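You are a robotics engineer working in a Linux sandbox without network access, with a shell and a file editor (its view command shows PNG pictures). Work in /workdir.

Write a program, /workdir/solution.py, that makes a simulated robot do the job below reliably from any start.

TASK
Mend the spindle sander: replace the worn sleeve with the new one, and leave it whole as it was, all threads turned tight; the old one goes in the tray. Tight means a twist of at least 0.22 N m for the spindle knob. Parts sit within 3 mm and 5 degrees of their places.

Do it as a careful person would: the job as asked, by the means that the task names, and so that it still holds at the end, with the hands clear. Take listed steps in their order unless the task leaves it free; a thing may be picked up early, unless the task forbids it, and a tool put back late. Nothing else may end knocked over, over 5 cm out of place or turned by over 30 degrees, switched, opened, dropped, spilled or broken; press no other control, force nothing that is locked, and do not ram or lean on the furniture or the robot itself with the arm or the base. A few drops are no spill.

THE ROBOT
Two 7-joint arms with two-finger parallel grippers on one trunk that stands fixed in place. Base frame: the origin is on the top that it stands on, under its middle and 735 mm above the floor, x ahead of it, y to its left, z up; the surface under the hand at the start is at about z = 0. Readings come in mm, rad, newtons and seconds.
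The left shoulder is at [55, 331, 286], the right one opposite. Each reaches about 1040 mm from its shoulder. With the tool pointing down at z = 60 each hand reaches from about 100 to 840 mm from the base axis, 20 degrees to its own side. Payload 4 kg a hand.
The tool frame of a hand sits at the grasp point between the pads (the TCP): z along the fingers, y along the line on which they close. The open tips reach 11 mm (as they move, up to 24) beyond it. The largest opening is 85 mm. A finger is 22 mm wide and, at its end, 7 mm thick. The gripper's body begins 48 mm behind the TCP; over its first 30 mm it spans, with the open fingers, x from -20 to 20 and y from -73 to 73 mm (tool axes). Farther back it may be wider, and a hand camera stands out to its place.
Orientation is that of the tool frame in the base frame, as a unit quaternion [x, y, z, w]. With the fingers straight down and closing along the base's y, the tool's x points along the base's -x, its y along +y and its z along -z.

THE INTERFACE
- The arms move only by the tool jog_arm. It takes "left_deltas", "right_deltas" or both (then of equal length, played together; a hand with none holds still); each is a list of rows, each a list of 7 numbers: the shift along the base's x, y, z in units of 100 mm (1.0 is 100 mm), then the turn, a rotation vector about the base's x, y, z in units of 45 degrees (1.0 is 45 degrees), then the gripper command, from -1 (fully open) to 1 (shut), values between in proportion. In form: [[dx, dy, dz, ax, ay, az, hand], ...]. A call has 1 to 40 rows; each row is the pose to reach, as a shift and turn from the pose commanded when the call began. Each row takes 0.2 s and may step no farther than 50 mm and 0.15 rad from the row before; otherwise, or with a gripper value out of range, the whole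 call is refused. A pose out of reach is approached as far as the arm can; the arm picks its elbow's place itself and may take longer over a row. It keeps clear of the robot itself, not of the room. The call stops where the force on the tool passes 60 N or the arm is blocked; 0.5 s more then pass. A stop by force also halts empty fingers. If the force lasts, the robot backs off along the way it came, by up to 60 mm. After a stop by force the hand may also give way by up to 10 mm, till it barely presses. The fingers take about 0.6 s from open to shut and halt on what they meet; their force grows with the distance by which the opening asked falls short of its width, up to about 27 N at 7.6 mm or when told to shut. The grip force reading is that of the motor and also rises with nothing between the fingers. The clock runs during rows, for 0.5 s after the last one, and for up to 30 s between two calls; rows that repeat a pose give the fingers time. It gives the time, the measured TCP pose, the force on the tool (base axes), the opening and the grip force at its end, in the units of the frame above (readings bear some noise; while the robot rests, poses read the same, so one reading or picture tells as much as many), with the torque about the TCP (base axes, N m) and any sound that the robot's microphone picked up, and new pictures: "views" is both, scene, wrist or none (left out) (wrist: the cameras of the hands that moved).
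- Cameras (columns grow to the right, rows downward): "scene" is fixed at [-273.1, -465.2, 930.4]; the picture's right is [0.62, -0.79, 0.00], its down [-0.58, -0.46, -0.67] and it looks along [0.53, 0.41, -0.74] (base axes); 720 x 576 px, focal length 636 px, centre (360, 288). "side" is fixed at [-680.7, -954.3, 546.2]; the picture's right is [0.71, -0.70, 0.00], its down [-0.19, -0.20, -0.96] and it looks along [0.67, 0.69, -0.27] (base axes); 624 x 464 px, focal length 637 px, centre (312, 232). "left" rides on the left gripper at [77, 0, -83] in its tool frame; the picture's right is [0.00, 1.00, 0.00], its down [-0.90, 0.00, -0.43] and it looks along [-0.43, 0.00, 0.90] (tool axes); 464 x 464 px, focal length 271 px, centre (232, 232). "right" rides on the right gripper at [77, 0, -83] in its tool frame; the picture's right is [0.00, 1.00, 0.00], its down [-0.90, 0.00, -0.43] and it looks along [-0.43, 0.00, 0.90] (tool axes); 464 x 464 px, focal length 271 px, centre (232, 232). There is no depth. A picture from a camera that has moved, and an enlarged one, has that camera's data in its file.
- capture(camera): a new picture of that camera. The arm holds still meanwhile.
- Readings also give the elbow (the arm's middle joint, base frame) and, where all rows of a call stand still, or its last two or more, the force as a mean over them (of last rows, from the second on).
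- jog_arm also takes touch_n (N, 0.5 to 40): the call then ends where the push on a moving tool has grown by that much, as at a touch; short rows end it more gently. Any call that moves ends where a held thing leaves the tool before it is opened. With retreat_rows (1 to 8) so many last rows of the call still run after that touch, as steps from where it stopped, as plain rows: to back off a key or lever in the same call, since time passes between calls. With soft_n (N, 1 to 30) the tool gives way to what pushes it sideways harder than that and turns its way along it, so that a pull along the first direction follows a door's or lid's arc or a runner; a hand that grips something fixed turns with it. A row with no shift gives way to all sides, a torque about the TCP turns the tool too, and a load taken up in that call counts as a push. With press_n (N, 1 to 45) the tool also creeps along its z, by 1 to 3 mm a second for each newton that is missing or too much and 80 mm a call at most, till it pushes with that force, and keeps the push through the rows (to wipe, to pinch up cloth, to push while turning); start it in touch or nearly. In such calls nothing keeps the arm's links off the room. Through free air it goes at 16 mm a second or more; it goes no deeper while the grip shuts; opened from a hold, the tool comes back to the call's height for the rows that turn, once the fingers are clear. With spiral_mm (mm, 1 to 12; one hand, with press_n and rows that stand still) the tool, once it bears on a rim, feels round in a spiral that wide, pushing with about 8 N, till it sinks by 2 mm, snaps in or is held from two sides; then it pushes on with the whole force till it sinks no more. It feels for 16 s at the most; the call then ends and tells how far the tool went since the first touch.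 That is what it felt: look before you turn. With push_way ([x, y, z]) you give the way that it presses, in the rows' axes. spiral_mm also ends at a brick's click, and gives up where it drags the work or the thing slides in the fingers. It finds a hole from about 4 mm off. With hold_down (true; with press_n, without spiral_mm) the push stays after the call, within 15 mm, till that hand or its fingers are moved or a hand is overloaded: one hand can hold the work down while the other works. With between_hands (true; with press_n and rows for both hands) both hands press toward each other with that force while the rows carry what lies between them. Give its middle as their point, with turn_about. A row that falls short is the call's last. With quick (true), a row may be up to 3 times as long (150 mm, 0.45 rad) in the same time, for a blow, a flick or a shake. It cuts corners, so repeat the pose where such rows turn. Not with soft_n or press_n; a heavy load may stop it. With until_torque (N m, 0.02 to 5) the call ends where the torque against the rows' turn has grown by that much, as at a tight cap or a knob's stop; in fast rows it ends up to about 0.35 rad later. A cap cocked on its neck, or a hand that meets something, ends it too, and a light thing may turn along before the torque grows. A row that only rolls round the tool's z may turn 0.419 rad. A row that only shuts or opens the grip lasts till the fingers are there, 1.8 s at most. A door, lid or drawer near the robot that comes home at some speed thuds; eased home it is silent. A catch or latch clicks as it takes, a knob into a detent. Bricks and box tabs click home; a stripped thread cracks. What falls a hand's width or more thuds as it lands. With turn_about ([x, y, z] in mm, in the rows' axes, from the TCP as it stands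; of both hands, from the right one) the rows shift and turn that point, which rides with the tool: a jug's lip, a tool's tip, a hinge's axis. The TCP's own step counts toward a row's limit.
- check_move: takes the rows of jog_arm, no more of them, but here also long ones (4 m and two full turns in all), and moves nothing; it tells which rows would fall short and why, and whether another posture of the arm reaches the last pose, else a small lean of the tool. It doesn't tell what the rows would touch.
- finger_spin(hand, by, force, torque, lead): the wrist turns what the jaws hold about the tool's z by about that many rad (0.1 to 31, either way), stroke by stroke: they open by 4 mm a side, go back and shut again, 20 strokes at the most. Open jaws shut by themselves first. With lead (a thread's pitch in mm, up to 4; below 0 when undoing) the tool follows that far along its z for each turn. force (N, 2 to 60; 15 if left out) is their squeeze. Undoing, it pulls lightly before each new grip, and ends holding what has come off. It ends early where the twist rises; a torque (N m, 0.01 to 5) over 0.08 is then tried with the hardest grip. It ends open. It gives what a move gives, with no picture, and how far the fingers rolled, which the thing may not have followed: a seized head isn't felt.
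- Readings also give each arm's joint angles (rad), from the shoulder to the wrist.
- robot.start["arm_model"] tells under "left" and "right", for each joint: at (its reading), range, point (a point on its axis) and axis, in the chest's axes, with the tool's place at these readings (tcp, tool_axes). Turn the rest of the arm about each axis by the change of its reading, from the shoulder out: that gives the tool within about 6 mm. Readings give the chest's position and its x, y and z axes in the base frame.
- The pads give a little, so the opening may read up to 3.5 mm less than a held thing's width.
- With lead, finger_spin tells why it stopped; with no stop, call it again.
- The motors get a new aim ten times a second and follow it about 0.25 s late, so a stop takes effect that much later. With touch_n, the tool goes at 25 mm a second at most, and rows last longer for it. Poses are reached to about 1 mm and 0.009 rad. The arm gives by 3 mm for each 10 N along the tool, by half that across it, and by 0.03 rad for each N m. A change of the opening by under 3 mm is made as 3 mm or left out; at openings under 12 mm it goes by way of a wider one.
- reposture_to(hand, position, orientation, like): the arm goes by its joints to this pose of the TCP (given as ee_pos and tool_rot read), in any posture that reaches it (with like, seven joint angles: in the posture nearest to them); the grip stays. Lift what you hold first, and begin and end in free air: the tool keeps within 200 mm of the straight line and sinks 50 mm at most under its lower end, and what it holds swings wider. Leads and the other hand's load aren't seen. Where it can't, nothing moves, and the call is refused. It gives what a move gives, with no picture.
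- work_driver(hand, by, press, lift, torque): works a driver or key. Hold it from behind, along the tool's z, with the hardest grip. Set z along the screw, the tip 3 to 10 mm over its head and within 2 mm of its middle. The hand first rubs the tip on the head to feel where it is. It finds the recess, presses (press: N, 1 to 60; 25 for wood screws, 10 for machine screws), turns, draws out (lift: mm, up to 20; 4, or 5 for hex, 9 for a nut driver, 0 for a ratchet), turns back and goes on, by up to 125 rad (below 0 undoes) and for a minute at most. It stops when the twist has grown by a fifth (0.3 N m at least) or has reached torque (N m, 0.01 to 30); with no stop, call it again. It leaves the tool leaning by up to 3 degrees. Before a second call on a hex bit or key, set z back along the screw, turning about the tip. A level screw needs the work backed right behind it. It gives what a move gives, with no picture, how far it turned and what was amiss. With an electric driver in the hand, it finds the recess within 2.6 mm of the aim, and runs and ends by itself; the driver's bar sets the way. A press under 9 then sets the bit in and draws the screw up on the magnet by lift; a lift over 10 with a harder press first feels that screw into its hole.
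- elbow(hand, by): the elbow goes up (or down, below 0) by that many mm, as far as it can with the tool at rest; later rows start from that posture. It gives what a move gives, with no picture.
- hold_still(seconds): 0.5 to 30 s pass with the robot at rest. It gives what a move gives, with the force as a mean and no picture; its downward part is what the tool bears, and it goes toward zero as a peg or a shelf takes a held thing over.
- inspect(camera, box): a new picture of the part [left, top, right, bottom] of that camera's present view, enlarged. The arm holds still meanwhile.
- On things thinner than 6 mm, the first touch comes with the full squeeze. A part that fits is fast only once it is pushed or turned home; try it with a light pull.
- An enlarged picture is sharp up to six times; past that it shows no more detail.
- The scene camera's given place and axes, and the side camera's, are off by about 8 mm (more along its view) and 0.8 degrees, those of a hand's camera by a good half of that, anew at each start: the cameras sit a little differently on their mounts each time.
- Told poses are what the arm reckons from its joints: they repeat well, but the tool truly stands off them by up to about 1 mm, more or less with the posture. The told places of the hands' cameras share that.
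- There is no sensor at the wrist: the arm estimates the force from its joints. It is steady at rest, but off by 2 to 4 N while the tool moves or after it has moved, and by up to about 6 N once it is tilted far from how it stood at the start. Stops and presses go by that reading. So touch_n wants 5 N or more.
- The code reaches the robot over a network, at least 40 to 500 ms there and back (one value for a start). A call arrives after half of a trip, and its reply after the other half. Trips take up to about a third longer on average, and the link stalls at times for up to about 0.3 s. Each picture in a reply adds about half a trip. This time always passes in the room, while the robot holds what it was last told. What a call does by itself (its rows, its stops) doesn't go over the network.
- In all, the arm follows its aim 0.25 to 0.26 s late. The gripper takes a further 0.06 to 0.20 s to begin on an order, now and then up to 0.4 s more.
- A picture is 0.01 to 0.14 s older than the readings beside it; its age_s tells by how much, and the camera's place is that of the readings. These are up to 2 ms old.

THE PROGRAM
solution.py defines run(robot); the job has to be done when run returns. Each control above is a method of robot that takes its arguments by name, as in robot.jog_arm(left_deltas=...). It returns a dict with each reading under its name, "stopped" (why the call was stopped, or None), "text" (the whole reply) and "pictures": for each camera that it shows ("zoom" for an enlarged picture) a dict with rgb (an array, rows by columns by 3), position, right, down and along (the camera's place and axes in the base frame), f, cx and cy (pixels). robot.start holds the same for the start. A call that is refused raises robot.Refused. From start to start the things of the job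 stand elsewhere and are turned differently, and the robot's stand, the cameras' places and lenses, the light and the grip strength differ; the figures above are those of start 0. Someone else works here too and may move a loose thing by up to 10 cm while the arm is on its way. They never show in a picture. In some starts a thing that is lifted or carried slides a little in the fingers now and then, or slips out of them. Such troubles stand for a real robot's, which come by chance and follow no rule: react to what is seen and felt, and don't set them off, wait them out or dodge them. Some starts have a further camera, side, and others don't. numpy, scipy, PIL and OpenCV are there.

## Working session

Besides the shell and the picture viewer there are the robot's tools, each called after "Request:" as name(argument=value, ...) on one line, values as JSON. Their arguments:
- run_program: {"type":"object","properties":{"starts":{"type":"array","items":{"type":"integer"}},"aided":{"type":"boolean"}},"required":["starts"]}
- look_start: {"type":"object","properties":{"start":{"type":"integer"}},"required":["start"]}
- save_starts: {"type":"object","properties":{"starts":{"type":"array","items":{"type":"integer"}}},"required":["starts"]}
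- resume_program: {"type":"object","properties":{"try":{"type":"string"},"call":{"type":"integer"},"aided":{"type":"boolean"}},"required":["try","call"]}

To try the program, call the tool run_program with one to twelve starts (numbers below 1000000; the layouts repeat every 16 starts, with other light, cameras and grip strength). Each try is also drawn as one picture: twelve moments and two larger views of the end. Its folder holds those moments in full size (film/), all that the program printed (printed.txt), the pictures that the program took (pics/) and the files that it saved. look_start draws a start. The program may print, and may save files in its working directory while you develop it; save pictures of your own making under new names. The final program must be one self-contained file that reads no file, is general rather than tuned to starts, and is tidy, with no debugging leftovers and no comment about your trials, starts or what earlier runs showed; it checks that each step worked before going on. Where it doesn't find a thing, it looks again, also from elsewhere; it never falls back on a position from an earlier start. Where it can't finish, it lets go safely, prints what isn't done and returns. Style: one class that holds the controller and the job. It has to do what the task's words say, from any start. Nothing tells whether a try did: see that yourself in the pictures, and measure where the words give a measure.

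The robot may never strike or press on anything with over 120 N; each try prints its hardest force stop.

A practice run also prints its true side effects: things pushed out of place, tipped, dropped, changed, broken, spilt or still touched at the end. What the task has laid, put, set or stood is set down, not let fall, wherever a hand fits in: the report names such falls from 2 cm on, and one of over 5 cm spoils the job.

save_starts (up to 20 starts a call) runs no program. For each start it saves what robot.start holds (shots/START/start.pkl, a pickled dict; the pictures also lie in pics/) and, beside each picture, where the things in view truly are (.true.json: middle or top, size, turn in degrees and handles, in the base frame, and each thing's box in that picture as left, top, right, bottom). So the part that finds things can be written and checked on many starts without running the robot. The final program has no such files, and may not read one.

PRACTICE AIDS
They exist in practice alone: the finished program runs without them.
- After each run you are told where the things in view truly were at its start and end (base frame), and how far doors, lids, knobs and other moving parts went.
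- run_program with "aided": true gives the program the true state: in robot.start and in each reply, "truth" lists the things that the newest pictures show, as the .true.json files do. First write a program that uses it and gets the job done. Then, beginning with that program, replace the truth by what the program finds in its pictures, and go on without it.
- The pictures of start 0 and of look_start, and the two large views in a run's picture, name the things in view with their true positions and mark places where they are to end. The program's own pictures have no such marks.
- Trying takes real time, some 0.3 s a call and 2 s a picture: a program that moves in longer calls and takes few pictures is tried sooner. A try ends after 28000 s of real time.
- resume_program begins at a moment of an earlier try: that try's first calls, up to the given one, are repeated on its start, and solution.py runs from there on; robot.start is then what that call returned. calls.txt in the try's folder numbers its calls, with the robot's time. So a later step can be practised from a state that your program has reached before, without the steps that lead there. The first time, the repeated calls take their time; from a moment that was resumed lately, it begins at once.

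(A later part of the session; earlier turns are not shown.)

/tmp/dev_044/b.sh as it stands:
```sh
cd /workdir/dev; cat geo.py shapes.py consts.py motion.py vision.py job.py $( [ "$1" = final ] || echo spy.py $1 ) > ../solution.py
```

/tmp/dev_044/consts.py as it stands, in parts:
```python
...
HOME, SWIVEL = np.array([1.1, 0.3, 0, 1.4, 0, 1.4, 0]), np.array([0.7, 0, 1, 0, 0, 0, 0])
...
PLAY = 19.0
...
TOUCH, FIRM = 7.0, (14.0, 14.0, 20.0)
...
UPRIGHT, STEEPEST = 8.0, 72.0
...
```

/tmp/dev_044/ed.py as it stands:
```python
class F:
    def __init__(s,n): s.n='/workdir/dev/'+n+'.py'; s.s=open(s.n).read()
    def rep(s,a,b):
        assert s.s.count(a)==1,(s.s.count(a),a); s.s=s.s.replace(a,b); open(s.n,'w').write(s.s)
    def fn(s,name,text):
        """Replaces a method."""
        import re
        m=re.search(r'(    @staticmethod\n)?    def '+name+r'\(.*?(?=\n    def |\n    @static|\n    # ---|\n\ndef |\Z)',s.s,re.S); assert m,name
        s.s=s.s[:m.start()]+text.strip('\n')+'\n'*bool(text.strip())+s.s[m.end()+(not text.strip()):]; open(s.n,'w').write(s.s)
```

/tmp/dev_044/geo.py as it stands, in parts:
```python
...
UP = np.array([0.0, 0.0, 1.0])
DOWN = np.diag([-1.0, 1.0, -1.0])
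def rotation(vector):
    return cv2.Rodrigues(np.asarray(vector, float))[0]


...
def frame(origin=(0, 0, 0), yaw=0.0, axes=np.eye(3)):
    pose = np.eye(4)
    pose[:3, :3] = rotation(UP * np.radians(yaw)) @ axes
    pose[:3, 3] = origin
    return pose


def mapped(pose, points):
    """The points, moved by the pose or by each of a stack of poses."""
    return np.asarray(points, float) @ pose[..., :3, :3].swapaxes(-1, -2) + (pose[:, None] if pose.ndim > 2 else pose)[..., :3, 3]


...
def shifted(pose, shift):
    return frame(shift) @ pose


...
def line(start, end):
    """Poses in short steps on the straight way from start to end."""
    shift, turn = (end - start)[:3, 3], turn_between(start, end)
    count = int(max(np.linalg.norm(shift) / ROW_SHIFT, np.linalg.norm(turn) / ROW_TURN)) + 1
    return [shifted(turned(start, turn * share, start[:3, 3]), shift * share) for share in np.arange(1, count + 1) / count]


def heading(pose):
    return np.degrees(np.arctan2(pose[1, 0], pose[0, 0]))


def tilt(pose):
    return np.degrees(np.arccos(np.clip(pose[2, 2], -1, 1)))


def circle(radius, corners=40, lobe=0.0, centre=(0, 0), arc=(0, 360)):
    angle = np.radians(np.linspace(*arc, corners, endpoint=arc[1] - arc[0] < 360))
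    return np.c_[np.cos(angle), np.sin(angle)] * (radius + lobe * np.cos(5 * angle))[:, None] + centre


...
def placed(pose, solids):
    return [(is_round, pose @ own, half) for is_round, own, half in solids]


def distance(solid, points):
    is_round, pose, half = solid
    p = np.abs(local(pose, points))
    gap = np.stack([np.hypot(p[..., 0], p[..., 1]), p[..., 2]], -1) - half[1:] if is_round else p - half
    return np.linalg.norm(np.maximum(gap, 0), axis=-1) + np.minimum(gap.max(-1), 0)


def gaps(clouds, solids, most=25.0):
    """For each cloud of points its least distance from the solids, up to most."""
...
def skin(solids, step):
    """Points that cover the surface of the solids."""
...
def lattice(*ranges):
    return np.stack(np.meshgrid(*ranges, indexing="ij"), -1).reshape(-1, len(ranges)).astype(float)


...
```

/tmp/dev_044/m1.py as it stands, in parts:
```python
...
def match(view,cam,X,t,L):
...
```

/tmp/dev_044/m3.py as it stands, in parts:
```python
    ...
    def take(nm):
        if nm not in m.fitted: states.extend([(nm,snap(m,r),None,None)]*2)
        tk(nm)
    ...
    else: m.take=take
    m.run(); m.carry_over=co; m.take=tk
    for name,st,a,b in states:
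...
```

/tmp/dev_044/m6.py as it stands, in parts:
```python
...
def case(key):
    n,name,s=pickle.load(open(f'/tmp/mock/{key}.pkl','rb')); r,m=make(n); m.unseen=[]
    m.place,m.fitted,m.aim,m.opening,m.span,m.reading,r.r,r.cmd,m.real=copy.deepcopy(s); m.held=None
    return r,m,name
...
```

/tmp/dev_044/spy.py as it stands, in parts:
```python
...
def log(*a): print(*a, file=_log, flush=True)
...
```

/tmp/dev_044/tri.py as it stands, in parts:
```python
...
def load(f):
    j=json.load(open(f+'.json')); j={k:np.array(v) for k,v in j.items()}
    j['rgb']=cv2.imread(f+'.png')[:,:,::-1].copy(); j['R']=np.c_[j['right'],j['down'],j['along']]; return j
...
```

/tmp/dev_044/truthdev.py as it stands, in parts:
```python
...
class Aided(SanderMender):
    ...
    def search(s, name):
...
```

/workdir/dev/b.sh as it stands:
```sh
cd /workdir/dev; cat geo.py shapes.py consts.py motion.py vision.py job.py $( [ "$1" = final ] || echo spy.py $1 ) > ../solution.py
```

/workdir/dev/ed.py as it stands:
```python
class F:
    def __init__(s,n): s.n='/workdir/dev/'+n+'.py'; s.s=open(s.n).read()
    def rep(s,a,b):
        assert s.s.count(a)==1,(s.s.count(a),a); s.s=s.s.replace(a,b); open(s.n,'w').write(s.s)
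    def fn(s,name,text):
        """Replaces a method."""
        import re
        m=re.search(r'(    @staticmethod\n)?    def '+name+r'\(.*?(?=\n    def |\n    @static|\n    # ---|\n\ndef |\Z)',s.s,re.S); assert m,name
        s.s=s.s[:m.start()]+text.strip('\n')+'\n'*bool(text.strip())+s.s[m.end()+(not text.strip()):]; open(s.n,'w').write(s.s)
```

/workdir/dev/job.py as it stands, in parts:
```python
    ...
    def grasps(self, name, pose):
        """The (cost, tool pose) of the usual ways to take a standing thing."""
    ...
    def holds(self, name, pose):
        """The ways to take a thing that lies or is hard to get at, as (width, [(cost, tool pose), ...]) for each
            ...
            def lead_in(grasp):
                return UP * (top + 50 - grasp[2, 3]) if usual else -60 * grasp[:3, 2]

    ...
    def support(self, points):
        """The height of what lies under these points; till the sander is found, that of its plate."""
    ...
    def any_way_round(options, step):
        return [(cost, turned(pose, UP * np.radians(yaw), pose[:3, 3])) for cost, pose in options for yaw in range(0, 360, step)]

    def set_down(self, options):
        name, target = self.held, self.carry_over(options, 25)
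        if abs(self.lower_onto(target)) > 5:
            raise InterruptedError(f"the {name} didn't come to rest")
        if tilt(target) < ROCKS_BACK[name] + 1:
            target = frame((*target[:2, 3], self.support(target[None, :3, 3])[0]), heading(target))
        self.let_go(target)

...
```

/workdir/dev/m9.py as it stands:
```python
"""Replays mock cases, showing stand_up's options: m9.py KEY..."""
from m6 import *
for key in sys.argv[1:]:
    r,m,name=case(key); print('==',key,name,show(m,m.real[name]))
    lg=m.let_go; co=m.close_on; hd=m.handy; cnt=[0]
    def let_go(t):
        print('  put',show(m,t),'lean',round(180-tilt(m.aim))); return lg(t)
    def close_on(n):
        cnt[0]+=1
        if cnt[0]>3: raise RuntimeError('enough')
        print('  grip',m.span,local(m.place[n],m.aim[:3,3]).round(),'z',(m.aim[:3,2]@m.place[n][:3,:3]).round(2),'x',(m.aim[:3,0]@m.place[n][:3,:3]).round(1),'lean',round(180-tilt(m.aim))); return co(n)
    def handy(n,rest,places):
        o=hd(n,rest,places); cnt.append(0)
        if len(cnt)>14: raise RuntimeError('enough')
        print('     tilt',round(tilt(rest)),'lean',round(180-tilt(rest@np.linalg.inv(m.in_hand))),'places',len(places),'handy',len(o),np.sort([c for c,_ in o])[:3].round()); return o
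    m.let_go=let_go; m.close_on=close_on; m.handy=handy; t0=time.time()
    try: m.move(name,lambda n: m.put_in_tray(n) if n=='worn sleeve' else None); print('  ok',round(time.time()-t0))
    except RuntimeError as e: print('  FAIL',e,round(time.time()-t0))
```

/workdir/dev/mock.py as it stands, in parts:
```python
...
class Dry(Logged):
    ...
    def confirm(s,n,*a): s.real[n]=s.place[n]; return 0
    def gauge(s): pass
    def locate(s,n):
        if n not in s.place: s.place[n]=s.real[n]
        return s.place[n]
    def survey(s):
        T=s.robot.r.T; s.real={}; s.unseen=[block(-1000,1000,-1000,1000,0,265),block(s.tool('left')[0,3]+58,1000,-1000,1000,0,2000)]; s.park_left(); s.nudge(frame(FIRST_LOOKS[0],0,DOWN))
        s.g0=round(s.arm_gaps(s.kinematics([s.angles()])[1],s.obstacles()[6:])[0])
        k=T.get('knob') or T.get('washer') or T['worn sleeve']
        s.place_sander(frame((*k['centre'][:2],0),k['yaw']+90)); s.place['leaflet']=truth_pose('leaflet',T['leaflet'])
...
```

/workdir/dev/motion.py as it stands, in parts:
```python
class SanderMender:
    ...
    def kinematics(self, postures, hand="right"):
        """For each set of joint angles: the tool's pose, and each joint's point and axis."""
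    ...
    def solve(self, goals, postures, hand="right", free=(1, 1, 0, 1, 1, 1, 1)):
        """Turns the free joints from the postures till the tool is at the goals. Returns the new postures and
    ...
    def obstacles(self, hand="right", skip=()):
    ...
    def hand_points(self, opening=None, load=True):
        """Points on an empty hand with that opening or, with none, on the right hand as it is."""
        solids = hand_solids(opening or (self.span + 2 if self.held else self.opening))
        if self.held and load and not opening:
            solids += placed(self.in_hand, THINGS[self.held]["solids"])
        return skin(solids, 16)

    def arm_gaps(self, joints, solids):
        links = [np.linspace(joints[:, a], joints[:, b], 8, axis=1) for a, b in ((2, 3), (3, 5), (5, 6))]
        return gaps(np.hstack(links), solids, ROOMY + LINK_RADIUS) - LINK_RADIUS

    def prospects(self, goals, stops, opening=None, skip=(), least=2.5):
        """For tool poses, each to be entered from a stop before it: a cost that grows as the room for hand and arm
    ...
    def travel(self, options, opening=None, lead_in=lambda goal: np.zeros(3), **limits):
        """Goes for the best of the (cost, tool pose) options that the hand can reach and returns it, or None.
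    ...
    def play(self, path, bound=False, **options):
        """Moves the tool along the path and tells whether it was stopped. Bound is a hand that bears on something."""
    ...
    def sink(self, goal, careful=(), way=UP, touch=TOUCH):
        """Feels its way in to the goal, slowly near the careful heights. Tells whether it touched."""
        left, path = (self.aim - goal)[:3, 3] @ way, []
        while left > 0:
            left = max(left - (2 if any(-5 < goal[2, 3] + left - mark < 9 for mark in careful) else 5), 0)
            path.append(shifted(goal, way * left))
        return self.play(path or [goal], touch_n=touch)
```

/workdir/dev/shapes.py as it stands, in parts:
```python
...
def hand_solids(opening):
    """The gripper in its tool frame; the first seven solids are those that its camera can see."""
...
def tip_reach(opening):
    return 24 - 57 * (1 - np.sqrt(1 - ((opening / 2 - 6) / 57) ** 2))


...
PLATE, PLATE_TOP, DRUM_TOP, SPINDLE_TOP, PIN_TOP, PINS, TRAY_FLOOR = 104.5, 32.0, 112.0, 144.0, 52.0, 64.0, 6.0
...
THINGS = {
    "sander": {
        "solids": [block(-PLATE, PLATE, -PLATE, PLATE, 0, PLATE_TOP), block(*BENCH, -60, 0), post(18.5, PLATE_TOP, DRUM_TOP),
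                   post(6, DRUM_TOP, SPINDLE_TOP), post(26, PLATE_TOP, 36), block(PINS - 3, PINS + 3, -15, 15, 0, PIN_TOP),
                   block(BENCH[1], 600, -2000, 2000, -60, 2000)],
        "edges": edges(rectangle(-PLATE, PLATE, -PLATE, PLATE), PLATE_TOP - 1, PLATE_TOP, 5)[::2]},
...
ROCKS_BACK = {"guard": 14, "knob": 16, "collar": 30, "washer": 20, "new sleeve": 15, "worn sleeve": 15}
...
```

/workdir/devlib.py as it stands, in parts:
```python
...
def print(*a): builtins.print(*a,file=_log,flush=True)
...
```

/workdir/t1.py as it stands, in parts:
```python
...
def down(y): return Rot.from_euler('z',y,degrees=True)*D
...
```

```bash
cd /workdir/dev; cat > /tmp/d.py <<'E'
import sys; sys.path.insert(0,'/workdir/dev')
from m6 import *
r,m,name=case(sys.argv[1]); so=m.obstacles(); pts=m.hand_points(58)
names=['stand']*6+['larm']*4+['lhand']+[n for n in m.place for _ in THINGS[n]['solids']]
for uv in ((140,-40),(140,-80),(180,-80),(-20,-120),(-60,160),(-140,80)):
    sp=mapped(m.place['sander'],(*uv,0)); sp[2]=m.support(sp[None])[0]+30
    G=np.array([frame(sp,yaw,DOWN) for yaw in range(0,360,30)])
    d=np.array([gaps(mapped(G,pts)+3*UP,[s]) for s in so[:]]); 
    q,sl=m.solve(G,np.tile(HOME,(len(G),1))); ag=m.arm_gaps(m.kinematics(q)[1],so)
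    print(uv,' '.join(f'{names[i][:2]}{i}:{d[i,k]:.0f}' for k,i in enumerate(d.argmin(0))),'slack',sl.max().round(2),'arm',ag.round().max(),np.isfinite(m.prospects(G,G@frame(-60*UP),58)[0]).sum())
print(list(enumerate(names)))
E
OMP_NUM_THREADS=1 python /tmp/d.py f201_23
```

```text
(140, -40) gu25:3 sa11:1 sa11:-7 le19:-9 sa11:-5 gu25:3 gu25:3 sa11:1 sa11:-7 sa11:-8 gu29:-5 gu25:3 slack 0.57 arm 25.0 0
(140, -80) le19:-21 le19:-20 sa11:-7 le19:-21 le19:-21 le18:-5 le19:-21 le19:-20 sa11:-7 sa11:-8 le19:-8 le18:-5 slack 0.45 arm 2.0 0
(180, -80) le19:-25 le19:-20 le19:-21 le19:-21 le19:-21 le19:-25 le19:-25 le19:-20 le19:-11 le19:-9 le19:-8 le19:-25 slack 0.53 arm 1.0 0
(-20, -120) sa11:-14 sa11:-14 sa11:-11 sa11:-1 sa11:-14 sa11:-14 sa11:-14 sa11:-14 sa11:-11 sa11:-1 sa11:-14 sa11:-14 slack 0.14 arm 25.0 0
(-60, 160) la6:-24 st4:-8 st4:-8 tr23:-1 tr23:-1 st4:8 sa11:12 st4:-8 st4:-8 la6:-19 la6:-29 st4:-30 slack 1.04 arm 11.0 1
(-140, 80) sa12:14 sa11:1 sa11:-7 sa11:-8 sa11:-5 sa11:12 sa12:14 sa11:1 sa11:-7 sa11:-8 sa11:-5 sa11:12 slack 0.82 arm 25.0 4
[(0, 'stand'), (1, 'stand'), (2, 'stand'), (3, 'stand'), (4, 'stand'), (5, 'stand'), (6, 'larm'), (7, 'larm'), (8, 'larm'), (9, 'larm'), (10, 'lhand'), (11, 'sander'), (12, 'sander'), (13, 'sander'), (14, 'sander'), (15, 'sander'), (16, 'sander'), (17, 'sander'), (18, 'leaflet'), (19, 'leaflet'), (20, 'tray'), (21, 'tray'), (22, 'tray'), (23, 'tray'), (24, 'tray'), (25, 'guard'), (26, 'guard'), (27, 'guard'), (28, 'guard'), (29, 'guard'), (30, 'worn sleeve'), (31, 'new sleeve'), (32, 'washer'), (33, 'collar')]
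```

```bash
cd /workdir/dev; cat > /tmp/d.py <<'E'
import sys,glob,pickle,re,os; sys.path.insert(0,'/workdir/dev')
import numpy as np
np.set_printoptions(precision=0,suppress=True)
for f in sorted(glob.glob('/workdir/runs/0[234]*/log.txt')):
    L=open(f).read().split('\n'); d=os.path.dirname(f); R=None; out=[]
    for i,l in enumerate(L):
        m=re.match(r' MOVED ([a-z ]+) #(\d+) (\S+) off=(\S+)',l)
        if m and float(m[3])>0:
            if R is None:
                R=pickle.load(open(d+'/records.pkl','rb')); R=R['records'] if isinstance(R,dict) else R
            r=R[int(m[2])]; S=np.linalg.inv(r['place']['sander']); a=(S@r['place'][m[1]])[:3,3]
            nx=[k for k in L[i:i+60] if k.startswith(f' EXAMINE {m[1]} True')]
            if nx:
                b=np.array(re.search(r'\[(.*?)\]',nx[0])[1].split(),float); b=(S@np.r_[b,1])[:3]
                if np.hypot(*(a-b)[:2])>12: out.append(f"{m[1]} {a[:2]}->{b}")
    if out: print(os.path.basename(d),' | '.join(out[:3]))
E
python /tmp/d.py 2>&1 | sed 's/  */ /g; s/\. / /g; s/\.\]/]/g' | cut -c1-160; ls ../runs | grep -c start
```

```text
027_start20 new sleeve [-118 -160]->[-187 -161 37]
027_start23 knob [-60 60]->[-64 -4 45]
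027_start28 washer [150 -60]->[207 -71 4]
029_start40 new sleeve [ -90 -172]->[-142 -232 37]
036_start50 knob [-60 -59]->[-46 -5 45]
036_start53 collar [ 30 -75]->[46 6 39]
043_start56 new sleeve [ -91 -171]->[-135 -253 37]
043_start57 guard [164 61]->[132 75 68] | guard [-135 -255]->[-120 -275 50]
89
```

```bash
cd /workdir/dev; python - <<'E'
from ed import F
f=F('shapes')
f.rep('''[(50, (0, 1, 0), [(0, 0, 55), (0, 0, 85), (0, 0, 112)]), (10, (1, 0, 0), lattice([0], (-10, 10), (55, 80)))],''',
'''[(50, (0, 1, 0), [(0, 0, 55), (0, 0, 85), (0, 0, 112), (-25, 0, 132), (-55, 0, 132)]),
                   (10, (1, 0, 0), lattice([0], (-10, 10), (55, 80)))],''')
j=F('job')
j.fn('free_spots','''
    def free_spots(self, radius, on_plate=False):
        """The (cost, point) of the places with that much room round them where the upright hand can work.
        Those near the spindle, in the open and away from nooks that the hand can't get into are cheap."""
        sander = self.place["sander"]
        grid = lattice(np.arange(-180, 230, 15), np.arange(-255, 330, 15), [0])
        inset = PLATE - np.abs(grid[:, :2]).max(1)
        spots = mapped(sander, grid[(on_plate & (inset > radius + 12)) | (inset < -radius - 16)])
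        spots[:, 2] = self.support(spots)
        solids = self.obstacles(skip=["sander"]) + placed(sander, THINGS["sander"]["solids"][2:])
        room = np.min([distance(solid, spots + height * UP) for solid in solids for height in (20, 70, 110)], 0) - radius
        spots, room = spots[room > 0], room[room > 0]
        probes = np.array([frame(spot + 28 * UP, heading(sander) + yaw, DOWN) for spot in spots for yaw in range(0, 360, 90)])
        served = np.isfinite(self.prospects(probes, probes, 60)[0]).reshape(-1, 4).any(1)
        around = np.linalg.norm(spots[:, None] - spots, axis=-1) < 100
        costs = 0.2 * np.linalg.norm((spots - sander[:3, 3])[:, :2], axis=1) + 2 * np.maximum(45 - room, 0)
        costs += 100 * (around & ~served).sum(1) / around.sum(1)
        return list(itertools.compress(zip(costs, spots), served & (room > 12)))
''')
j.rep('''        spots = sorted(self.free_spots(min(radius, 43), name not in ("guard", "washer"), farthest=420), key=lambda spot: spot[0])
''','''        spots = sorted(self.free_spots(min(radius, 43), name not in ("guard", "washer")), key=lambda spot: spot[0])
''')
E
sh b.sh; export OMP_NUM_THREADS=1 OPENBLAS_NUM_THREADS=1; (python mock.py 0 1 2 3 4 5 6 7 > /tmp/a.txt 2>&1 &  python mock.py 8 9 10 11 12 13 14 15 > /tmp/b.txt 2>&1; wait); cat /tmp/a.txt /tmp/b.txt | cut -c1-170 | sed 's/elb.*top/top/; s/L \[[^]]*\]//'
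```

```text
0 ok 6 577 s cpu 33 top 168  {gu: [165, 60, -7], kn: [-165, 75], co: [-60, 75], wa: [-105, 150], wo: [54, 235]}
1 ok 6 581 s cpu 32 top 163  {gu: [-165, 90, -7], kn: [-60, 60], co: [45, 75], wa: [-90, 165], wo: [54, 235]}
2 ok 6 566 s cpu 26 top 196  {gu: [-165, -15, -7], kn: [150, 45], co: [45, 75], wa: [165, -45], wo: [54, 235]}
3 ok 6 577 s cpu 27 top 196  {gu: [-165, -15, -7], kn: [150, 45], co: [45, 75], wa: [165, -45], wo: [54, 235]}
4 ok 6 588 s cpu 28 top 165  {gu: [165, 60, -7], kn: [-165, 75], co: [-60, 75], wa: [-105, 150], wo: [54, 235]}
5 ok 6 562 s cpu 29 top 169  {gu: [-165, 90, -6], kn: [150, 45], co: [30, 75], wa: [165, -45], wo: [58, 235]}
6 ok 6 571 s cpu 32 top 196  {gu: [-165, -15, -7], kn: [150, 60], co: [45, 75], wa: [165, -30], wo: [54, 235]}
7 ok 6 555 s cpu 25 top 171  {gu: [-165, 45, -6], kn: [-60, 60], co: [45, 75], wa: [165, -45], wo: [58, 235]}
8 ok 6 570 s cpu 32 top 169  {gu: [-165, 90, -6], kn: [150, 45], co: [30, 75], wa: [165, -45], wo: [58, 235]}
9 ok 6 606 s cpu 32 top 289  {gu: [165, 60, -7], kn: [-60, 60], co: [30, -75], wa: [-180, 60], wo: [54, 235]}
10 ok 6 582 s cpu 24 top 171  {gu: [-165, 30, -7], kn: [150, 45], co: [30, 75], wa: [180, 135], wo: [54, 235]}
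11 ok 6 572 s cpu 28 top 197  {gu: [-165, -15, -7], kn: [150, 45], co: [45, 75], wa: [165, -45], wo: [54, 235]}
12 ok 6 572 s cpu 30 top 197  {gu: [-165, -15, -7], kn: [150, 45], co: [45, 75], wa: [165, -45], wo: [54, 235]}
13 ok 6 585 s cpu 30 top 168  {gu: [165, 60, -7], kn: [-165, 75], co: [-60, 75], wa: [-105, 150], wo: [54, 235]}
14 ok 6 587 s cpu 30 top 221  {gu: [165, 60, -7], kn: [-165, 75], co: [-60, 75], wa: [-105, 150], wo: [54, 235]}
15 ok 6 582 s cpu 35 top 197  {gu: [-165, -15, -7], kn: [150, 45], co: [45, 75], wa: [165, -45], wo: [54, 235]}
```

```bash
cd /workdir/dev; python - <<'E'
from ed import F
j=F('job')
j.rep('''costs += 100 * (around & ~served).sum(1) / around.sum(1)''','''costs += 100 * (around & ~served).sum(1) / around.sum(1) - 2 * spots[:, 2]''')
E
sed -i 's/states.extend(\[(nm,snap(m,r),None,None)\]\*2)/states.extend([(nm,snap(m,r),None,None)]*int(os.environ.get("REP",2)))/; s/^    m.run(); m.carry_over=co; m.take=tk/    m.run(); m.carry_over=co; m.take=tk\n    if mode=="m": print("   ",n,{s[0][:2]:local(s[1][0]["sander"],s[1][0][s[0]][:3,3])[:2].round().astype(int).tolist() for s in states if s[0] in s[1][0]},flush=True)/' m3.py
sh b.sh; export OMP_NUM_THREADS=1 OPENBLAS_NUM_THREADS=1; (REP=4 timeout 570 python m3.py m 203 6 guard washer > /tmp/a.txt 2>&1 &  timeout 570 python m3.py f 201 3 > /tmp/b.txt 2>&1; wait); cat /tmp/a.txt /tmp/b.txt | cut -c1-150 | tr -d "'"
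```

```text
    14 {ne: [-129, -140], wa: [-165, 75], co: [45, -75], kn: [-60, 60], gu: [165, 60]}
    4 {ne: [-116, -160], wa: [-165, 75], co: [45, -75], kn: [-60, 60], gu: [165, 60]}
    3 {ne: [-56, -223], wa: [150, 45], co: [60, 75], kn: [-60, -60], gu: [-165, -15]}
    1 {ne: [184, 33], wa: [-90, 165], co: [45, 75], kn: [-60, 60], gu: [-165, 90]}
    9 {ne: [-158, -55], wa: [-180, 60], co: [30, -75], kn: [-60, 60], gu: [165, 60]}
    12 {ne: [-32, -243], wa: [150, 45], co: [60, 75], kn: [-60, -60], gu: [-165, -15]}
washer 24 of 24 rounds [17  7] cpu 4.0
guard 24 of 24 rounds [17  7] cpu 3.0
```

```bash
cd /workdir/dev; export OMP_NUM_THREADS=1 OPENBLAS_NUM_THREADS=1; (timeout 2400 python m3.py f 201 5 > /tmp/a.txt 2>&1 &  timeout 2400 python m3.py f 204 5 > /tmp/b.txt 2>&1; wait); cat /tmp/a.txt /tmp/b.txt | cut -c1-170
```

```text
Still running in the background as job /tmp/bash_jobs.1000/b77ba70a9a3c (pid 10087).
```

```bash
cat /tmp/a.txt /tmp/b.txt | cut -c1-170; grep -c "#### case" /tmp/mock/log_f201.txt /tmp/mock/log_f204.txt; uptime
```

```text
f201_2 3 knob tilt 180 at [-49.  38.  32.] dir 96 the knob can't be stood up [5] 69
f201_3 3 collar tilt 90 at [37.  9. 32.] dir 118 the hand has no way to the collar [0] 1
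f201_8 3 guard tilt 90 at [-198.   31.    0.] dir -138 ok [3] 184
f201_9 14 guard tilt 100 at [157.  25.   0.] dir -76 ok [3] 173
f201_14 14 collar tilt 90 at [122. -28.   0.] dir 84 the hand has no way to the collar [0] 1
f201_15 14 knob tilt 180 at [-37.  22.  32.] dir -157 there is no way for the knob [9] 482
f201_23 12 knob tilt 90 at [-53. -19.  32.] dir 98 the hand has no way to the knob [0] 2
f201_27 8 collar tilt 90 at [108. 116.   0.] dir -80 the hand has no way to the collar [0] 2
f204_14 3 collar tilt 90 at [44. 13. 32.] dir -75 the hand has no way to the collar [0] 1
f204_15 3 knob tilt 54 at [  28. -130.    0.] dir 145 the hand has no way to the knob [0] 1
f204_17 8 guard tilt 90 at [ 7. 13. 32.] dir -124 the hand has no way to the guard [0] 3
f204_18 8 knob tilt 55 at [-9. 42. 32.] dir 15 the hand has no way to the knob [0] 2
f204_25 12 guard tilt 90 at [-31.  -3.  32.] dir 116 the hand has no way to the guard [0] 3
f204_30 12 collar tilt 90 at [ 74. 122.   0.] dir 27 the hand has no way to the collar [0] 1
f204_32 12 guard tilt 90 at [ 19. -38.  32.] dir 110 ok [3] 366
/tmp/mock/log_f201.txt:34
/tmp/mock/log_f204.txt:38
 07:00:14 up 11:30,  0 users,  load average: 2.03, 2.04, 2.00
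```

```bash
pkill -f m3.py; cd /workdir/dev; python - <<'E'
from ed import F
j=F('job')
j.fn('grounded','''
    def grounded(self, axes):
        """The pose of the held thing, so turned, with its footprint round the origin and it or the fingers just down."""
        pose = frame(axes=axes)
        points = mapped(pose, THINGS[self.held]["edges"][:, 0])
        fingers = mapped(pose @ np.linalg.inv(self.in_hand), skin(hand_solids(self.span)[:6], 16))
        foot = points[points[:, 2] < points[:, 2].min() + PLATE_TOP]
        return shifted(pose, -np.r_[(foot.min(0) + foot.max(0))[:2] / 2, min(foot[:, 2].min(), fingers[:, 2].min() - 1)])
''')
j.fn('stand_up','''
    def stand_up(self, name):
        """Sets the held thing down in the open: upright, or nearly so, or else so that it can be stood up next."""
        grip, lying = np.linalg.inv(self.in_hand), (self.tool() @ self.in_hand)[:3, :3]
        lean, pivot = 180 - tilt(grip), np.cross(grip[:3, 2], -UP)
        nearly = rotation(pivot / (np.linalg.norm(pivot) + 1e-9) * np.radians(min(ROCKS_BACK[name], lean)))
        halfway = [rotation(self.aim[:3, 1] * np.radians(way * (tilt(lying) - 90))) @ lying for way in (1, -1)]
        ways = [(0, np.eye(3)), (15, nearly)] + [(100, axes) for axes in halfway if tilt(lying) > 120 > tilt(axes)] + [(140, lying)]
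        spots, options = sorted(self.free_spots(name), key=lambda spot: spot[0]), []
        places = self.any_way_round([(cost / 3, frame(spot)) for cost, spot in spots[::len(spots) // 50 + 1]], 24)
        for extra, axes in ways:
            lean = 180 - tilt(axes @ grip[:3, :3])
            if lean < STEEPEST + 1 and len(options) < 8:
                rest = self.grounded(axes)
                options += [(extra + 3 * max(lean - 45, 0) + cost, pose) for cost, pose in self.handy(name, rest, places)]
        self.set_down(options)
''')
j.fn('open_places','')
j.fn('handy','''
    def handy(self, name, rest, places):
        """The (cost, pose) of the held thing, resting so, at those of the (cost, place) where the hand can set it
        down, get away from it and take it again."""
        own, places = np.array([cost for cost, _ in places]), np.reshape([place for _, place in places], (-1, 4, 4))
        goals = places @ rest @ np.linalg.inv(self.in_hand)
        fit = gaps(mapped(places @ rest, skin(THINGS[name]["solids"], 12)) + 12 * UP, self.obstacles()) > 9
        fit[fit] = self.prospects(goals[fit], shifted(goals[fit], 25 * UP))[0] < np.inf
        fit[fit] = self.prospects(goals[fit], goals[fit] @ frame(-60 * UP), self.span + PLAY)[0] < np.inf
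        if tilt(rest) < ROCKS_BACK[name] + 1:
            width, ways = THINGS[name]["grip"][1], self.grasps(name, frame(rest[:3, 3] * (1, 1, 0), heading(rest)))[:24:3]
        else:
            width, ways = min(self.holds(name, rest), key=lambda hold: min((cost for cost, _ in hold[1]), default=np.inf))
        costs = np.full(len(places), np.inf)
        for cost, tool in sorted(ways, key=lambda way: way[0])[:12]:
            todo = fit & (costs > cost + 60)
            goals = places[todo] @ tool
            costs[todo] = np.minimum(costs[todo], cost + self.prospects(goals, goals @ frame(-60 * UP), width + PLAY)[0])
        return list(itertools.compress(zip(own + costs, places @ rest), costs < np.inf))
''')
j.rep('''rest = frame() if standing else self.grounded(axes)[0]''','''rest = frame() if standing else self.grounded(axes)''')
j.rep('''self.free_spots(THINGS[name]["radius"], name in ("knob", "collar")):''','''self.free_spots(name):''')
j.rep('''    def free_spots(self, radius, on_plate=False):
        """The (cost, point) of the places with that much room round them where the upright hand can work.
        Those near the spindle, in the open and away from nooks that the hand can't get into are cheap."""
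        sander = self.place["sander"]
''','''    def free_spots(self, name):
        """The (cost, point) of the places with room for the thing and for the upright hand. Those on the plate,
        near the spindle, in the open and away from nooks that the hand can't get into are cheap."""
        sander, radius, on_plate = self.place["sander"], THINGS[name]["radius"], name not in ("guard", "washer")
''')
j.rep('''        solids = self.obstacles(skip=["sander"]) + placed(sander, THINGS["sander"]["solids"][2:])
        room =''','''        solids = self.obstacles(skip=["sander", name]) + placed(sander, THINGS["sander"]["solids"][2:])
        room =''')
j.rep('''self.prospects(probes, probes, 60)[0]''','''self.prospects(probes, shifted(probes, 60 * UP), 60, [name])[0]''')
j.rep('''                return grasp, lead_in(grasp), usual
        raise InterruptedError(f"the hand has no way to the {name}")
''','''                return grasp, lead_in(grasp), usual
        if name not in self.fitted:
            self.push_out(name)
        raise InterruptedError(f"the hand has no way to the {name}")

    def push_out(self, name):
        """Pushes a thing that the fingers can't get round some way toward the open, with their tips."""
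        body, solids = mapped(self.place[name], skin(THINGS[name]["solids"], 6)), self.obstacles(skip=[name])
        middle, spots, pushes = body.mean(0), np.array([spot for _, spot in self.free_spots(name)]).reshape(-1, 3), []
        low = body[body[:, 2] < body[:, 2].min() + 30] - middle
        for way in np.c_[circle(1, 24), np.zeros(24)]:
            room = gaps(body + 12 * UP + np.outer((0, PUSH / 2, PUSH), way)[:, None], solids, 12.0)
            lane = low[np.abs(low @ np.cross(UP, way)) < 12] @ way
            if len(lane) and room.min() > room[0] - 1.5:
                tips = middle + way * (lane.min() - 19)
                tips[2] = max(self.support(np.array([tips, middle]))) + 7
                cost = 3 * np.linalg.norm((spots - middle - PUSH * way)[:, :2], axis=1).min(initial=200)
                for yaw, x, y in lattice(range(0, 360, 90), (-36, -18, 0, 18, 36), (-36, -18, 0, 18, 36)):
                    axes = rotation(np.radians((x, y, 0))) @ frame(yaw=yaw + np.degrees(np.arctan2(way[1], way[0])))[:3, :3] @ DOWN
                    tool = frame(tips + UP * np.hypot(x, y) / 8 - axes[:, 2] * tip_reach(NARROW), axes=axes)
                    pushes.append((cost + np.hypot(x, y) / 2, tool, shifted(tool, way * (PUSH + 7))))
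        starts, ends = (np.reshape([push[side] for push in pushes], (-1, 4, 4)) for side in (1, 2))
        costs = self.prospects(ends, ends @ frame(-90 * UP), NARROW, [name])[0]
        start = self.travel([(push[0] + cost, push[1]) for push, cost in zip(pushes, costs)], NARROW, lambda tool: -60 * tool[:3, 2])
        if start is not None:
            if not self.sink(start, way=-start[:3, 2]):
                self.play(line(self.aim, ends[np.abs(starts - start).sum((1, 2)).argmin()]), touch_n=FIRM[0])
            self.forget(name)
''')
f=F('consts')
f.rep('PLAY = 19.0','PLAY, NARROW, PUSH = 19.0, 14.0, 35.0')
E
sed -i 's/def handy(n,rest,places):/def handy(n,rest,places):/' m9.py
python - <<'E'
s=open('/workdir/dev/mock.py').read()
s=s.replace("    def gauge(s): pass\n","""    def gauge(s): pass
    def forget(s,n):
        f=sys._getframe(1)
        if f.f_code.co_name=='push_out':
            d=(s.aim-f.f_locals['start'])[:3,3]*(1,1,0); d*=max(1-7/np.linalg.norm(d),0); s.real[n]=shifted(s.real[n],d); S.log('PUSHED',n,d); s.pushes=getattr(s,'pushes',0)+1
            if os.environ.get('V'): print('  pushed',(d@s.place['sander'][:3,:3]).round(),'lean',round(180-tilt(s.aim)))
        super().forget(n)
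""")
open('/workdir/dev/mock.py','w').write(s)
E
sh b.sh; export V=1 OMP_NUM_THREADS=1 OPENBLAS_NUM_THREADS=1; (timeout 560 python m6.py f201_3 f201_14 f201_23 f201_27 f201_2  > /tmp/a.txt 2>&1 & timeout 560 python m6.py f204_14 f204_15 f204_17 f204_18 f204_25 f204_30 > /tmp/b.txt 2>&1; wait); cat /tmp/a.txt /tmp/b.txt | sed 's/{.*//' | cut -c1-120
```

```text
== f204_14 collar [41. 20. 45.] tilt 90 head -68 z [ 0.4 -0.9  0. ] 
  pushed [14. 32.  0.] lean 25
  grip 26 [-15.   0.  -1.] z [ 0.9 -0.   0.5] lean 27
  put [18. 77. 32.] tilt 0 head 31 z [0. 0. 1.] lean 33
  grip 26 [ 0.  0. 25.] z [-0. -0. -1.] lean 0
  ok 16
== f204_15 knob [  40. -134.    9.] tilt 54 head -179 z [-0.7  0.4  0.6] 
  pushed [ -5. -35.   0.] lean 0
  grip 39 [-3.  1. 25.] z [ 0.4 -0.1 -0.9] lean 27
  put [163.  60.   0.] tilt 0 head 7 z [0. 0. 1.] lean 27
  grip 39 [-0. -0. 31.] z [-0. -0. -1.] lean 0
  ok 14
== f204_17 guard [11. 88. 57.] tilt 90 head 152 z [-0.5 -0.9  0. ] 
  FAIL the hand has no way to the guard 22
== f204_18 knob [-22.  39.  41.] tilt 55 head 88 z [0.8 0.3 0.6] 
  pushed [-33. -13.   0.] lean 25
  grip 39 [-4. 15. 22.] z [ 0.2 -0.9 -0.2] lean 32
  put [192. -40.   0.] tilt 0 head 7 z [0. 0. 1.] lean 63
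  grip 39 [-0.  0. 31.] z [ 0.  0. -1.] lean 0
  ok 21
== f204_25 guard [-20. -78.  57.] tilt 90 head -147 z [-0.5  0.8  0. ] 
  pushed [-14. -32.   0.] lean 0
  pushed [-21.  28.   0.] lean 25
  grip 10 [ 0. 15. 81.] z [-0.  -1.  -0.2] lean 9
  put [161. 134.   0.] tilt 0 head 103 z [0. 0. 1.] lean 67
  grip 50 [  0.   0. 118.] z [-0.  0. -1.] lean 0
  ok 83
== f204_30 collar [ 68. 118.  13.] tilt 90 head 34 z [0.8 0.6 0. ] 
  pushed [14. 32.  0.] lean 0
  pushed [35. -5.  0.] lean 18
  grip 14 [-13.  -0.   7.] z [ 1. -0.  0.] lean 0
  put [62. 68. 45.] tilt 90 head 106 z [-0.3  1.   0. ] lean 0
  grip 26 [-14.   0.  12.] z [ 0.9 -0.  -0.3] lean 18
  put [161. 105.   0.] tilt 0 head 7 z [0. 0. 1.] lean 42
  grip 26 [-0. -0. 25.] z [ 0.  0. -1.] lean 0
  ok 39
```

```bash
cd /workdir/dev; cat /tmp/a.txt | head; export V=1 OMP_NUM_THREADS=1 OPENBLAS_NUM_THREADS=1; (timeout 560 python -u m6.py f201_3 f201_14 f201_23 f201_27  > /tmp/a.txt 2>&1 & timeout 560 python -u m9.py f201_2 f201_15 > /tmp/b.txt 2>&1; wait); cat /tmp/a.txt /tmp/b.txt | sed 's/{.*//' | cut -c1-120
```

```text
== f201_3 collar [41.  4. 45.] tilt 90 head 125 z [-0.6  0.8  0. ] 
  pushed [-4. 35.  0.] lean 25
  grip 14 [-15.  -5.   7.] z [ 0.9  0.3 -0. ] lean 18
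  put [58. 68. 45.] tilt 90 head 92 z [0.2 1.  0. ] lean 18
  grip 26 [-14.  -0.  12.] z [ 0.9  0.  -0.3] lean 18
  put [161. 105.   0.] tilt 0 head 7 z [0. 0. 1.] lean 42
  grip 26 [-0. -0. 25.] z [ 0.  0. -1.] lean 0
  ok 30
== f201_14 collar [122. -35.  13.] tilt 90 head 91 z [-0.  1.  0.] 
  pushed [ 28. -22.   0.] lean 0
  grip 14 [-13.   0.   7.] z [ 1.  0. -0.] lean 0
  put [ 37. -77.  45.] tilt 90 head 163 z [-1.   0.3  0. ] lean 0
  grip 26 [-14.   0.   5.] z [1.  0.  0.2] lean 9
  put [-169.  150.    0.] tilt 0 head 175 z [0. 0. 1.] lean 51
== f201_2 knob [-49.  39.  58.] tilt 180 head -77 z [-0.  0. -1.]
  grip 39 [-2.  6. -0.] z [ 0.1 -0.3  0.9] x [-0.2  0.9  0.3] lean 18
     tilt 90 lean 72 places 540 handy 0 []
     tilt 180 lean 18 places 540 handy 130 [424. 428. 430.]
  put [166.  61.  26.] tilt 180 head -149 z [ 0.  0. -1.] lean 18
  grip 39 [ 5.  4. -0.] z [-0.2 -0.2  0.9] x [0.8 0.6 0.3] lean 18
     tilt 90 lean 72 places 540 handy 0 []
     tilt 180 lean 18 places 540 handy 143 [415. 419. 424.]
  put [-46. -44.  58.] tilt 180 head -125 z [ 0.  0. -1.] lean 18
  grip 39 [ 5.  4. -1.] z [-0.3 -0.2  0.9] x [-0.8 -0.5 -0.3] lean 18
     tilt 90 lean 72 places 540 handy 0 []
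     tilt 180 lean 18 places 540 handy 147 [420. 422. 427.]
  put [165.  59.  26.] tilt 180 head -101 z [-0.  0. -1.] lean 18
  FAIL enough 37
== f201_15 knob [-38.  21.  58.] tilt 180 head 30 z [-0. -0. -1.]
  grip 39 [-5. -4. -0.] z [0.2 0.2 0.9] x [-0.7 -0.7  0.3] lean 18
     tilt 90 lean 72 places 510 handy 12 [116. 118. 118.]
     tilt 90 lean 72 places 510 handy 12 [116. 118. 118.]
     tilt 90 lean 72 places 510 handy 12 [116. 118. 118.]
  put [-195.  146.   19.] tilt 90 head -69 z [0.9 0.3 0. ] lean 72
  grip 39 [-4. -4. 13.] z [0.5 0.5 0.7] x [ 0.5  0.5 -0.7] lean 45
     tilt 90 lean 45 places 510 handy 19 [116. 118. 119.]
  put [-193.  113.   19.] tilt 90 head -69 z [0.9 0.3 0. ] lean 45
```

```bash
cd /workdir/dev; python - <<'E'
from ed import F
f=F('shapes')
f.rep('"knob": [(39, None, [(0, 0, 19)])]','"knob": [(39, None, [(0, 0, 19), (0, 0, 15)])]')
E
sh b.sh; export V=1 OMP_NUM_THREADS=1 OPENBLAS_NUM_THREADS=1; (timeout 100 python -u -c "
import faulthandler,sys; faulthandler.dump_traceback_later(80); sys.argv=['m6.py','f201_14']; exec(open('m6.py').read())"  > /tmp/a.txt 2>&1 & timeout 100 python -u m9.py f201_2  > /tmp/b.txt 2>&1; wait); cat /tmp/a.txt /tmp/b.txt | sed 's/{.*//' | cut -c1-120; tail -5 /tmp/mock/log.txt | cut -c1-100
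```

```text
== f201_14 collar [122. -35.  13.] tilt 90 head 91 z [-0.  1.  0.] 
  pushed [ 28. -22.   0.] lean 0
  grip 14 [-13.   0.   7.] z [ 1.  0. -0.] lean 0
  put [ 37. -77.  45.] tilt 90 head 163 z [-1.   0.3  0. ] lean 0
  grip 26 [-14.   0.   5.] z [1.  0.  0.2] lean 9
Timeout (0:01:20)!
Thread 0x00007f7b1cf55780 (most recent call first):
  File "/workdir/solution.py", line 18 in turn_between
  File "/workdir/solution.py", line 360 in solve
  File "/workdir/solution.py", line 441 in targets
  File "/workdir/solution.py", line 449 in route
  File "/workdir/solution.py", line 1391 in route
  File "/workdir/solution.py", line 496 in travel
  File "/workdir/solution.py", line 1387 in travel
  File "/workdir/solution.py", line 988 in carry_over
  File "/workdir/solution.py", line 1058 in set_down
  File "/workdir/solution.py", line 1090 in stand_up
  File "/workdir/solution.py", line 1398 in g
  File "/workdir/solution.py", line 979 in take
  File "/workdir/solution.py", line 1398 in g
  File "/workdir/solution.py", line 1282 in move
  File "<string>", line 16 in <module>
  File "<string>", line 2 in <module>
== f201_2 knob [-49.  39.  58.] tilt 180 head -77 z [-0.  0. -1.]
  grip 39 [-1.  5. -0.] z [ 0.1 -0.3  0.9] x [-0.2  0.9  0.3] lean 18
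     tilt 90 lean 72 places 540 handy 0 []
     tilt 180 lean 18 places 540 handy 44 [419. 433. 433.]
  put [179. 136.  26.] tilt 180 head -77 z [-0.  0. -1.] lean 18
  grip 39 [-2.  8. -1.] z [ 0.1 -0.5  0.9] x [ 0.2 -0.9 -0.5] lean 27
     tilt 90 lean 63 places 540 handy 0 []
     tilt 180 lean 27 places 540 handy 33 [422. 433. 434.]
  put [180.  91.  26.] tilt 180 head -125 z [-0.  0. -1.] lean 27
  grip 39 [11.  4. -0.] z [-0.6 -0.2  0.8] x [-0.8 -0.3 -0.6] lean 36
     tilt 90 lean 54 places 540 handy 0 []
     tilt 180 lean 36 places 540 handy 45 [419. 425. 427.]
  put [194. -30.  26.] tilt 180 head 163 z [ 0.  0. -1.] lean 36
  FAIL enough 30
  40 jog5 t=77 p=[366.7  86.4  75.7] y=136 l=36 F=[0 0 0] w=58.0 el=[170 -11 537] q7=-2.3  
  41 rep0 t=87 p=[351.  104.7  79.9] y=-48 l=27 F=[0 0 0] w=58.0 el=[178 -25 551] q7=0.9 dq=3.21 dt=
  42 jog2 t=88 p=[351.1 104.6  79.9] y=-48 l=27 F=[0 0 0] w=58.0 el=[178 -25 551] q7=0.9  
  43 jog12 t=92 p=[369.4  84.6  26.4] y=-48 l=27 F=[0 0 0] w=58.0 el=[194 -14 529] q7=0.8  
INTERRUPTED in take enough
```

```bash
cd /workdir/dev; python - <<'E'
from ed import F
j=F('job')
j.rep('''                    up = pose[:3, 2] * (1 if thing["period"] else np.copysign(1, -z @ pose[:3, 2]))
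''','''                    up = np.cross(y, UP) if overturned else pose[:3, 2]
                    up = up * (np.copysign(1, -z @ up) if overturned or not thing["period"] else 1)
''')
j.rep('''        level = 90 + np.degrees(np.arctan2(pose[2, 1], pose[2, 0]))
''','''        level, overturned = 90 + np.degrees(np.arctan2(pose[2, 1], pose[2, 0])), thing["period"] and tilt(pose) > 120
''')
E
sh b.sh; export V=1 OMP_NUM_THREADS=1 OPENBLAS_NUM_THREADS=1; (timeout 300 python -u m9.py f201_15  > /tmp/a.txt 2>&1 & timeout 300 python -u m9.py f201_2  > /tmp/b.txt 2>&1; wait); cat /tmp/a.txt /tmp/b.txt | sed 's/{.*//' | cut -c1-120
```

```text
== f201_15 knob [-38.  21.  58.] tilt 180 head 30 z [-0. -0. -1.]
  grip 39 [-2. -8. -1.] z [0.1 0.4 0.9] x [-0.2 -0.9  0.5] lean 27
     tilt 90 lean 63 places 510 handy 15 [110. 112. 115.]
     tilt 90 lean 63 places 510 handy 15 [110. 112. 115.]
  put [-163.  152.   21.] tilt 90 head 93 z [-1.  -0.1  0. ] lean 63
  grip 39 [-1. -5. 23.] z [ 0.2  0.8 -0.6] x [0.2 0.6 0.8] lean 36
     tilt 0 lean 54 places 510 handy 21 [19. 37. 39.]
  put [-179.  119.    0.] tilt 0 head 127 z [0. 0. 1.] lean 54
  grip 39 [ 0.  0. 31.] z [ 0. -0. -1.] x [-0.3  1.  -0. ] lean 0
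  ok 85
== f201_2 knob [-49.  39.  58.] tilt 180 head -77 z [-0.  0. -1.]
  grip 39 [-2.  8. -1.] z [ 0.1 -0.4  0.9] x [-0.2  0.9  0.5] lean 27
     tilt 90 lean 63 places 540 handy 0 []
     tilt 180 lean 27 places 540 handy 18 [121. 136. 136.]
  put [194.  61.  26.] tilt 180 head -53 z [-0.  0. -1.] lean 27
  grip 39 [-11.   3.  -0.] z [ 0.6 -0.1  0.8] x [-0.8  0.2  0.6] lean 36
     tilt 90 lean 54 places 540 handy 0 []
     tilt 180 lean 36 places 540 handy 11 [121. 131. 141.]
  put [196. 164.  26.] tilt 180 head -5 z [ 0.  0. -1.] lean 36
  grip 39 [-8. -2. -1.] z [0.4 0.1 0.9] x [-0.9 -0.2  0.5] lean 27
     tilt 90 lean 63 places 540 handy 0 []
     tilt 180 lean 27 places 540 handy 43 [121. 122. 128.]
  put [180.   1.  26.] tilt 180 head -29 z [ 0. -0. -1.] lean 27
  FAIL enough 26
```

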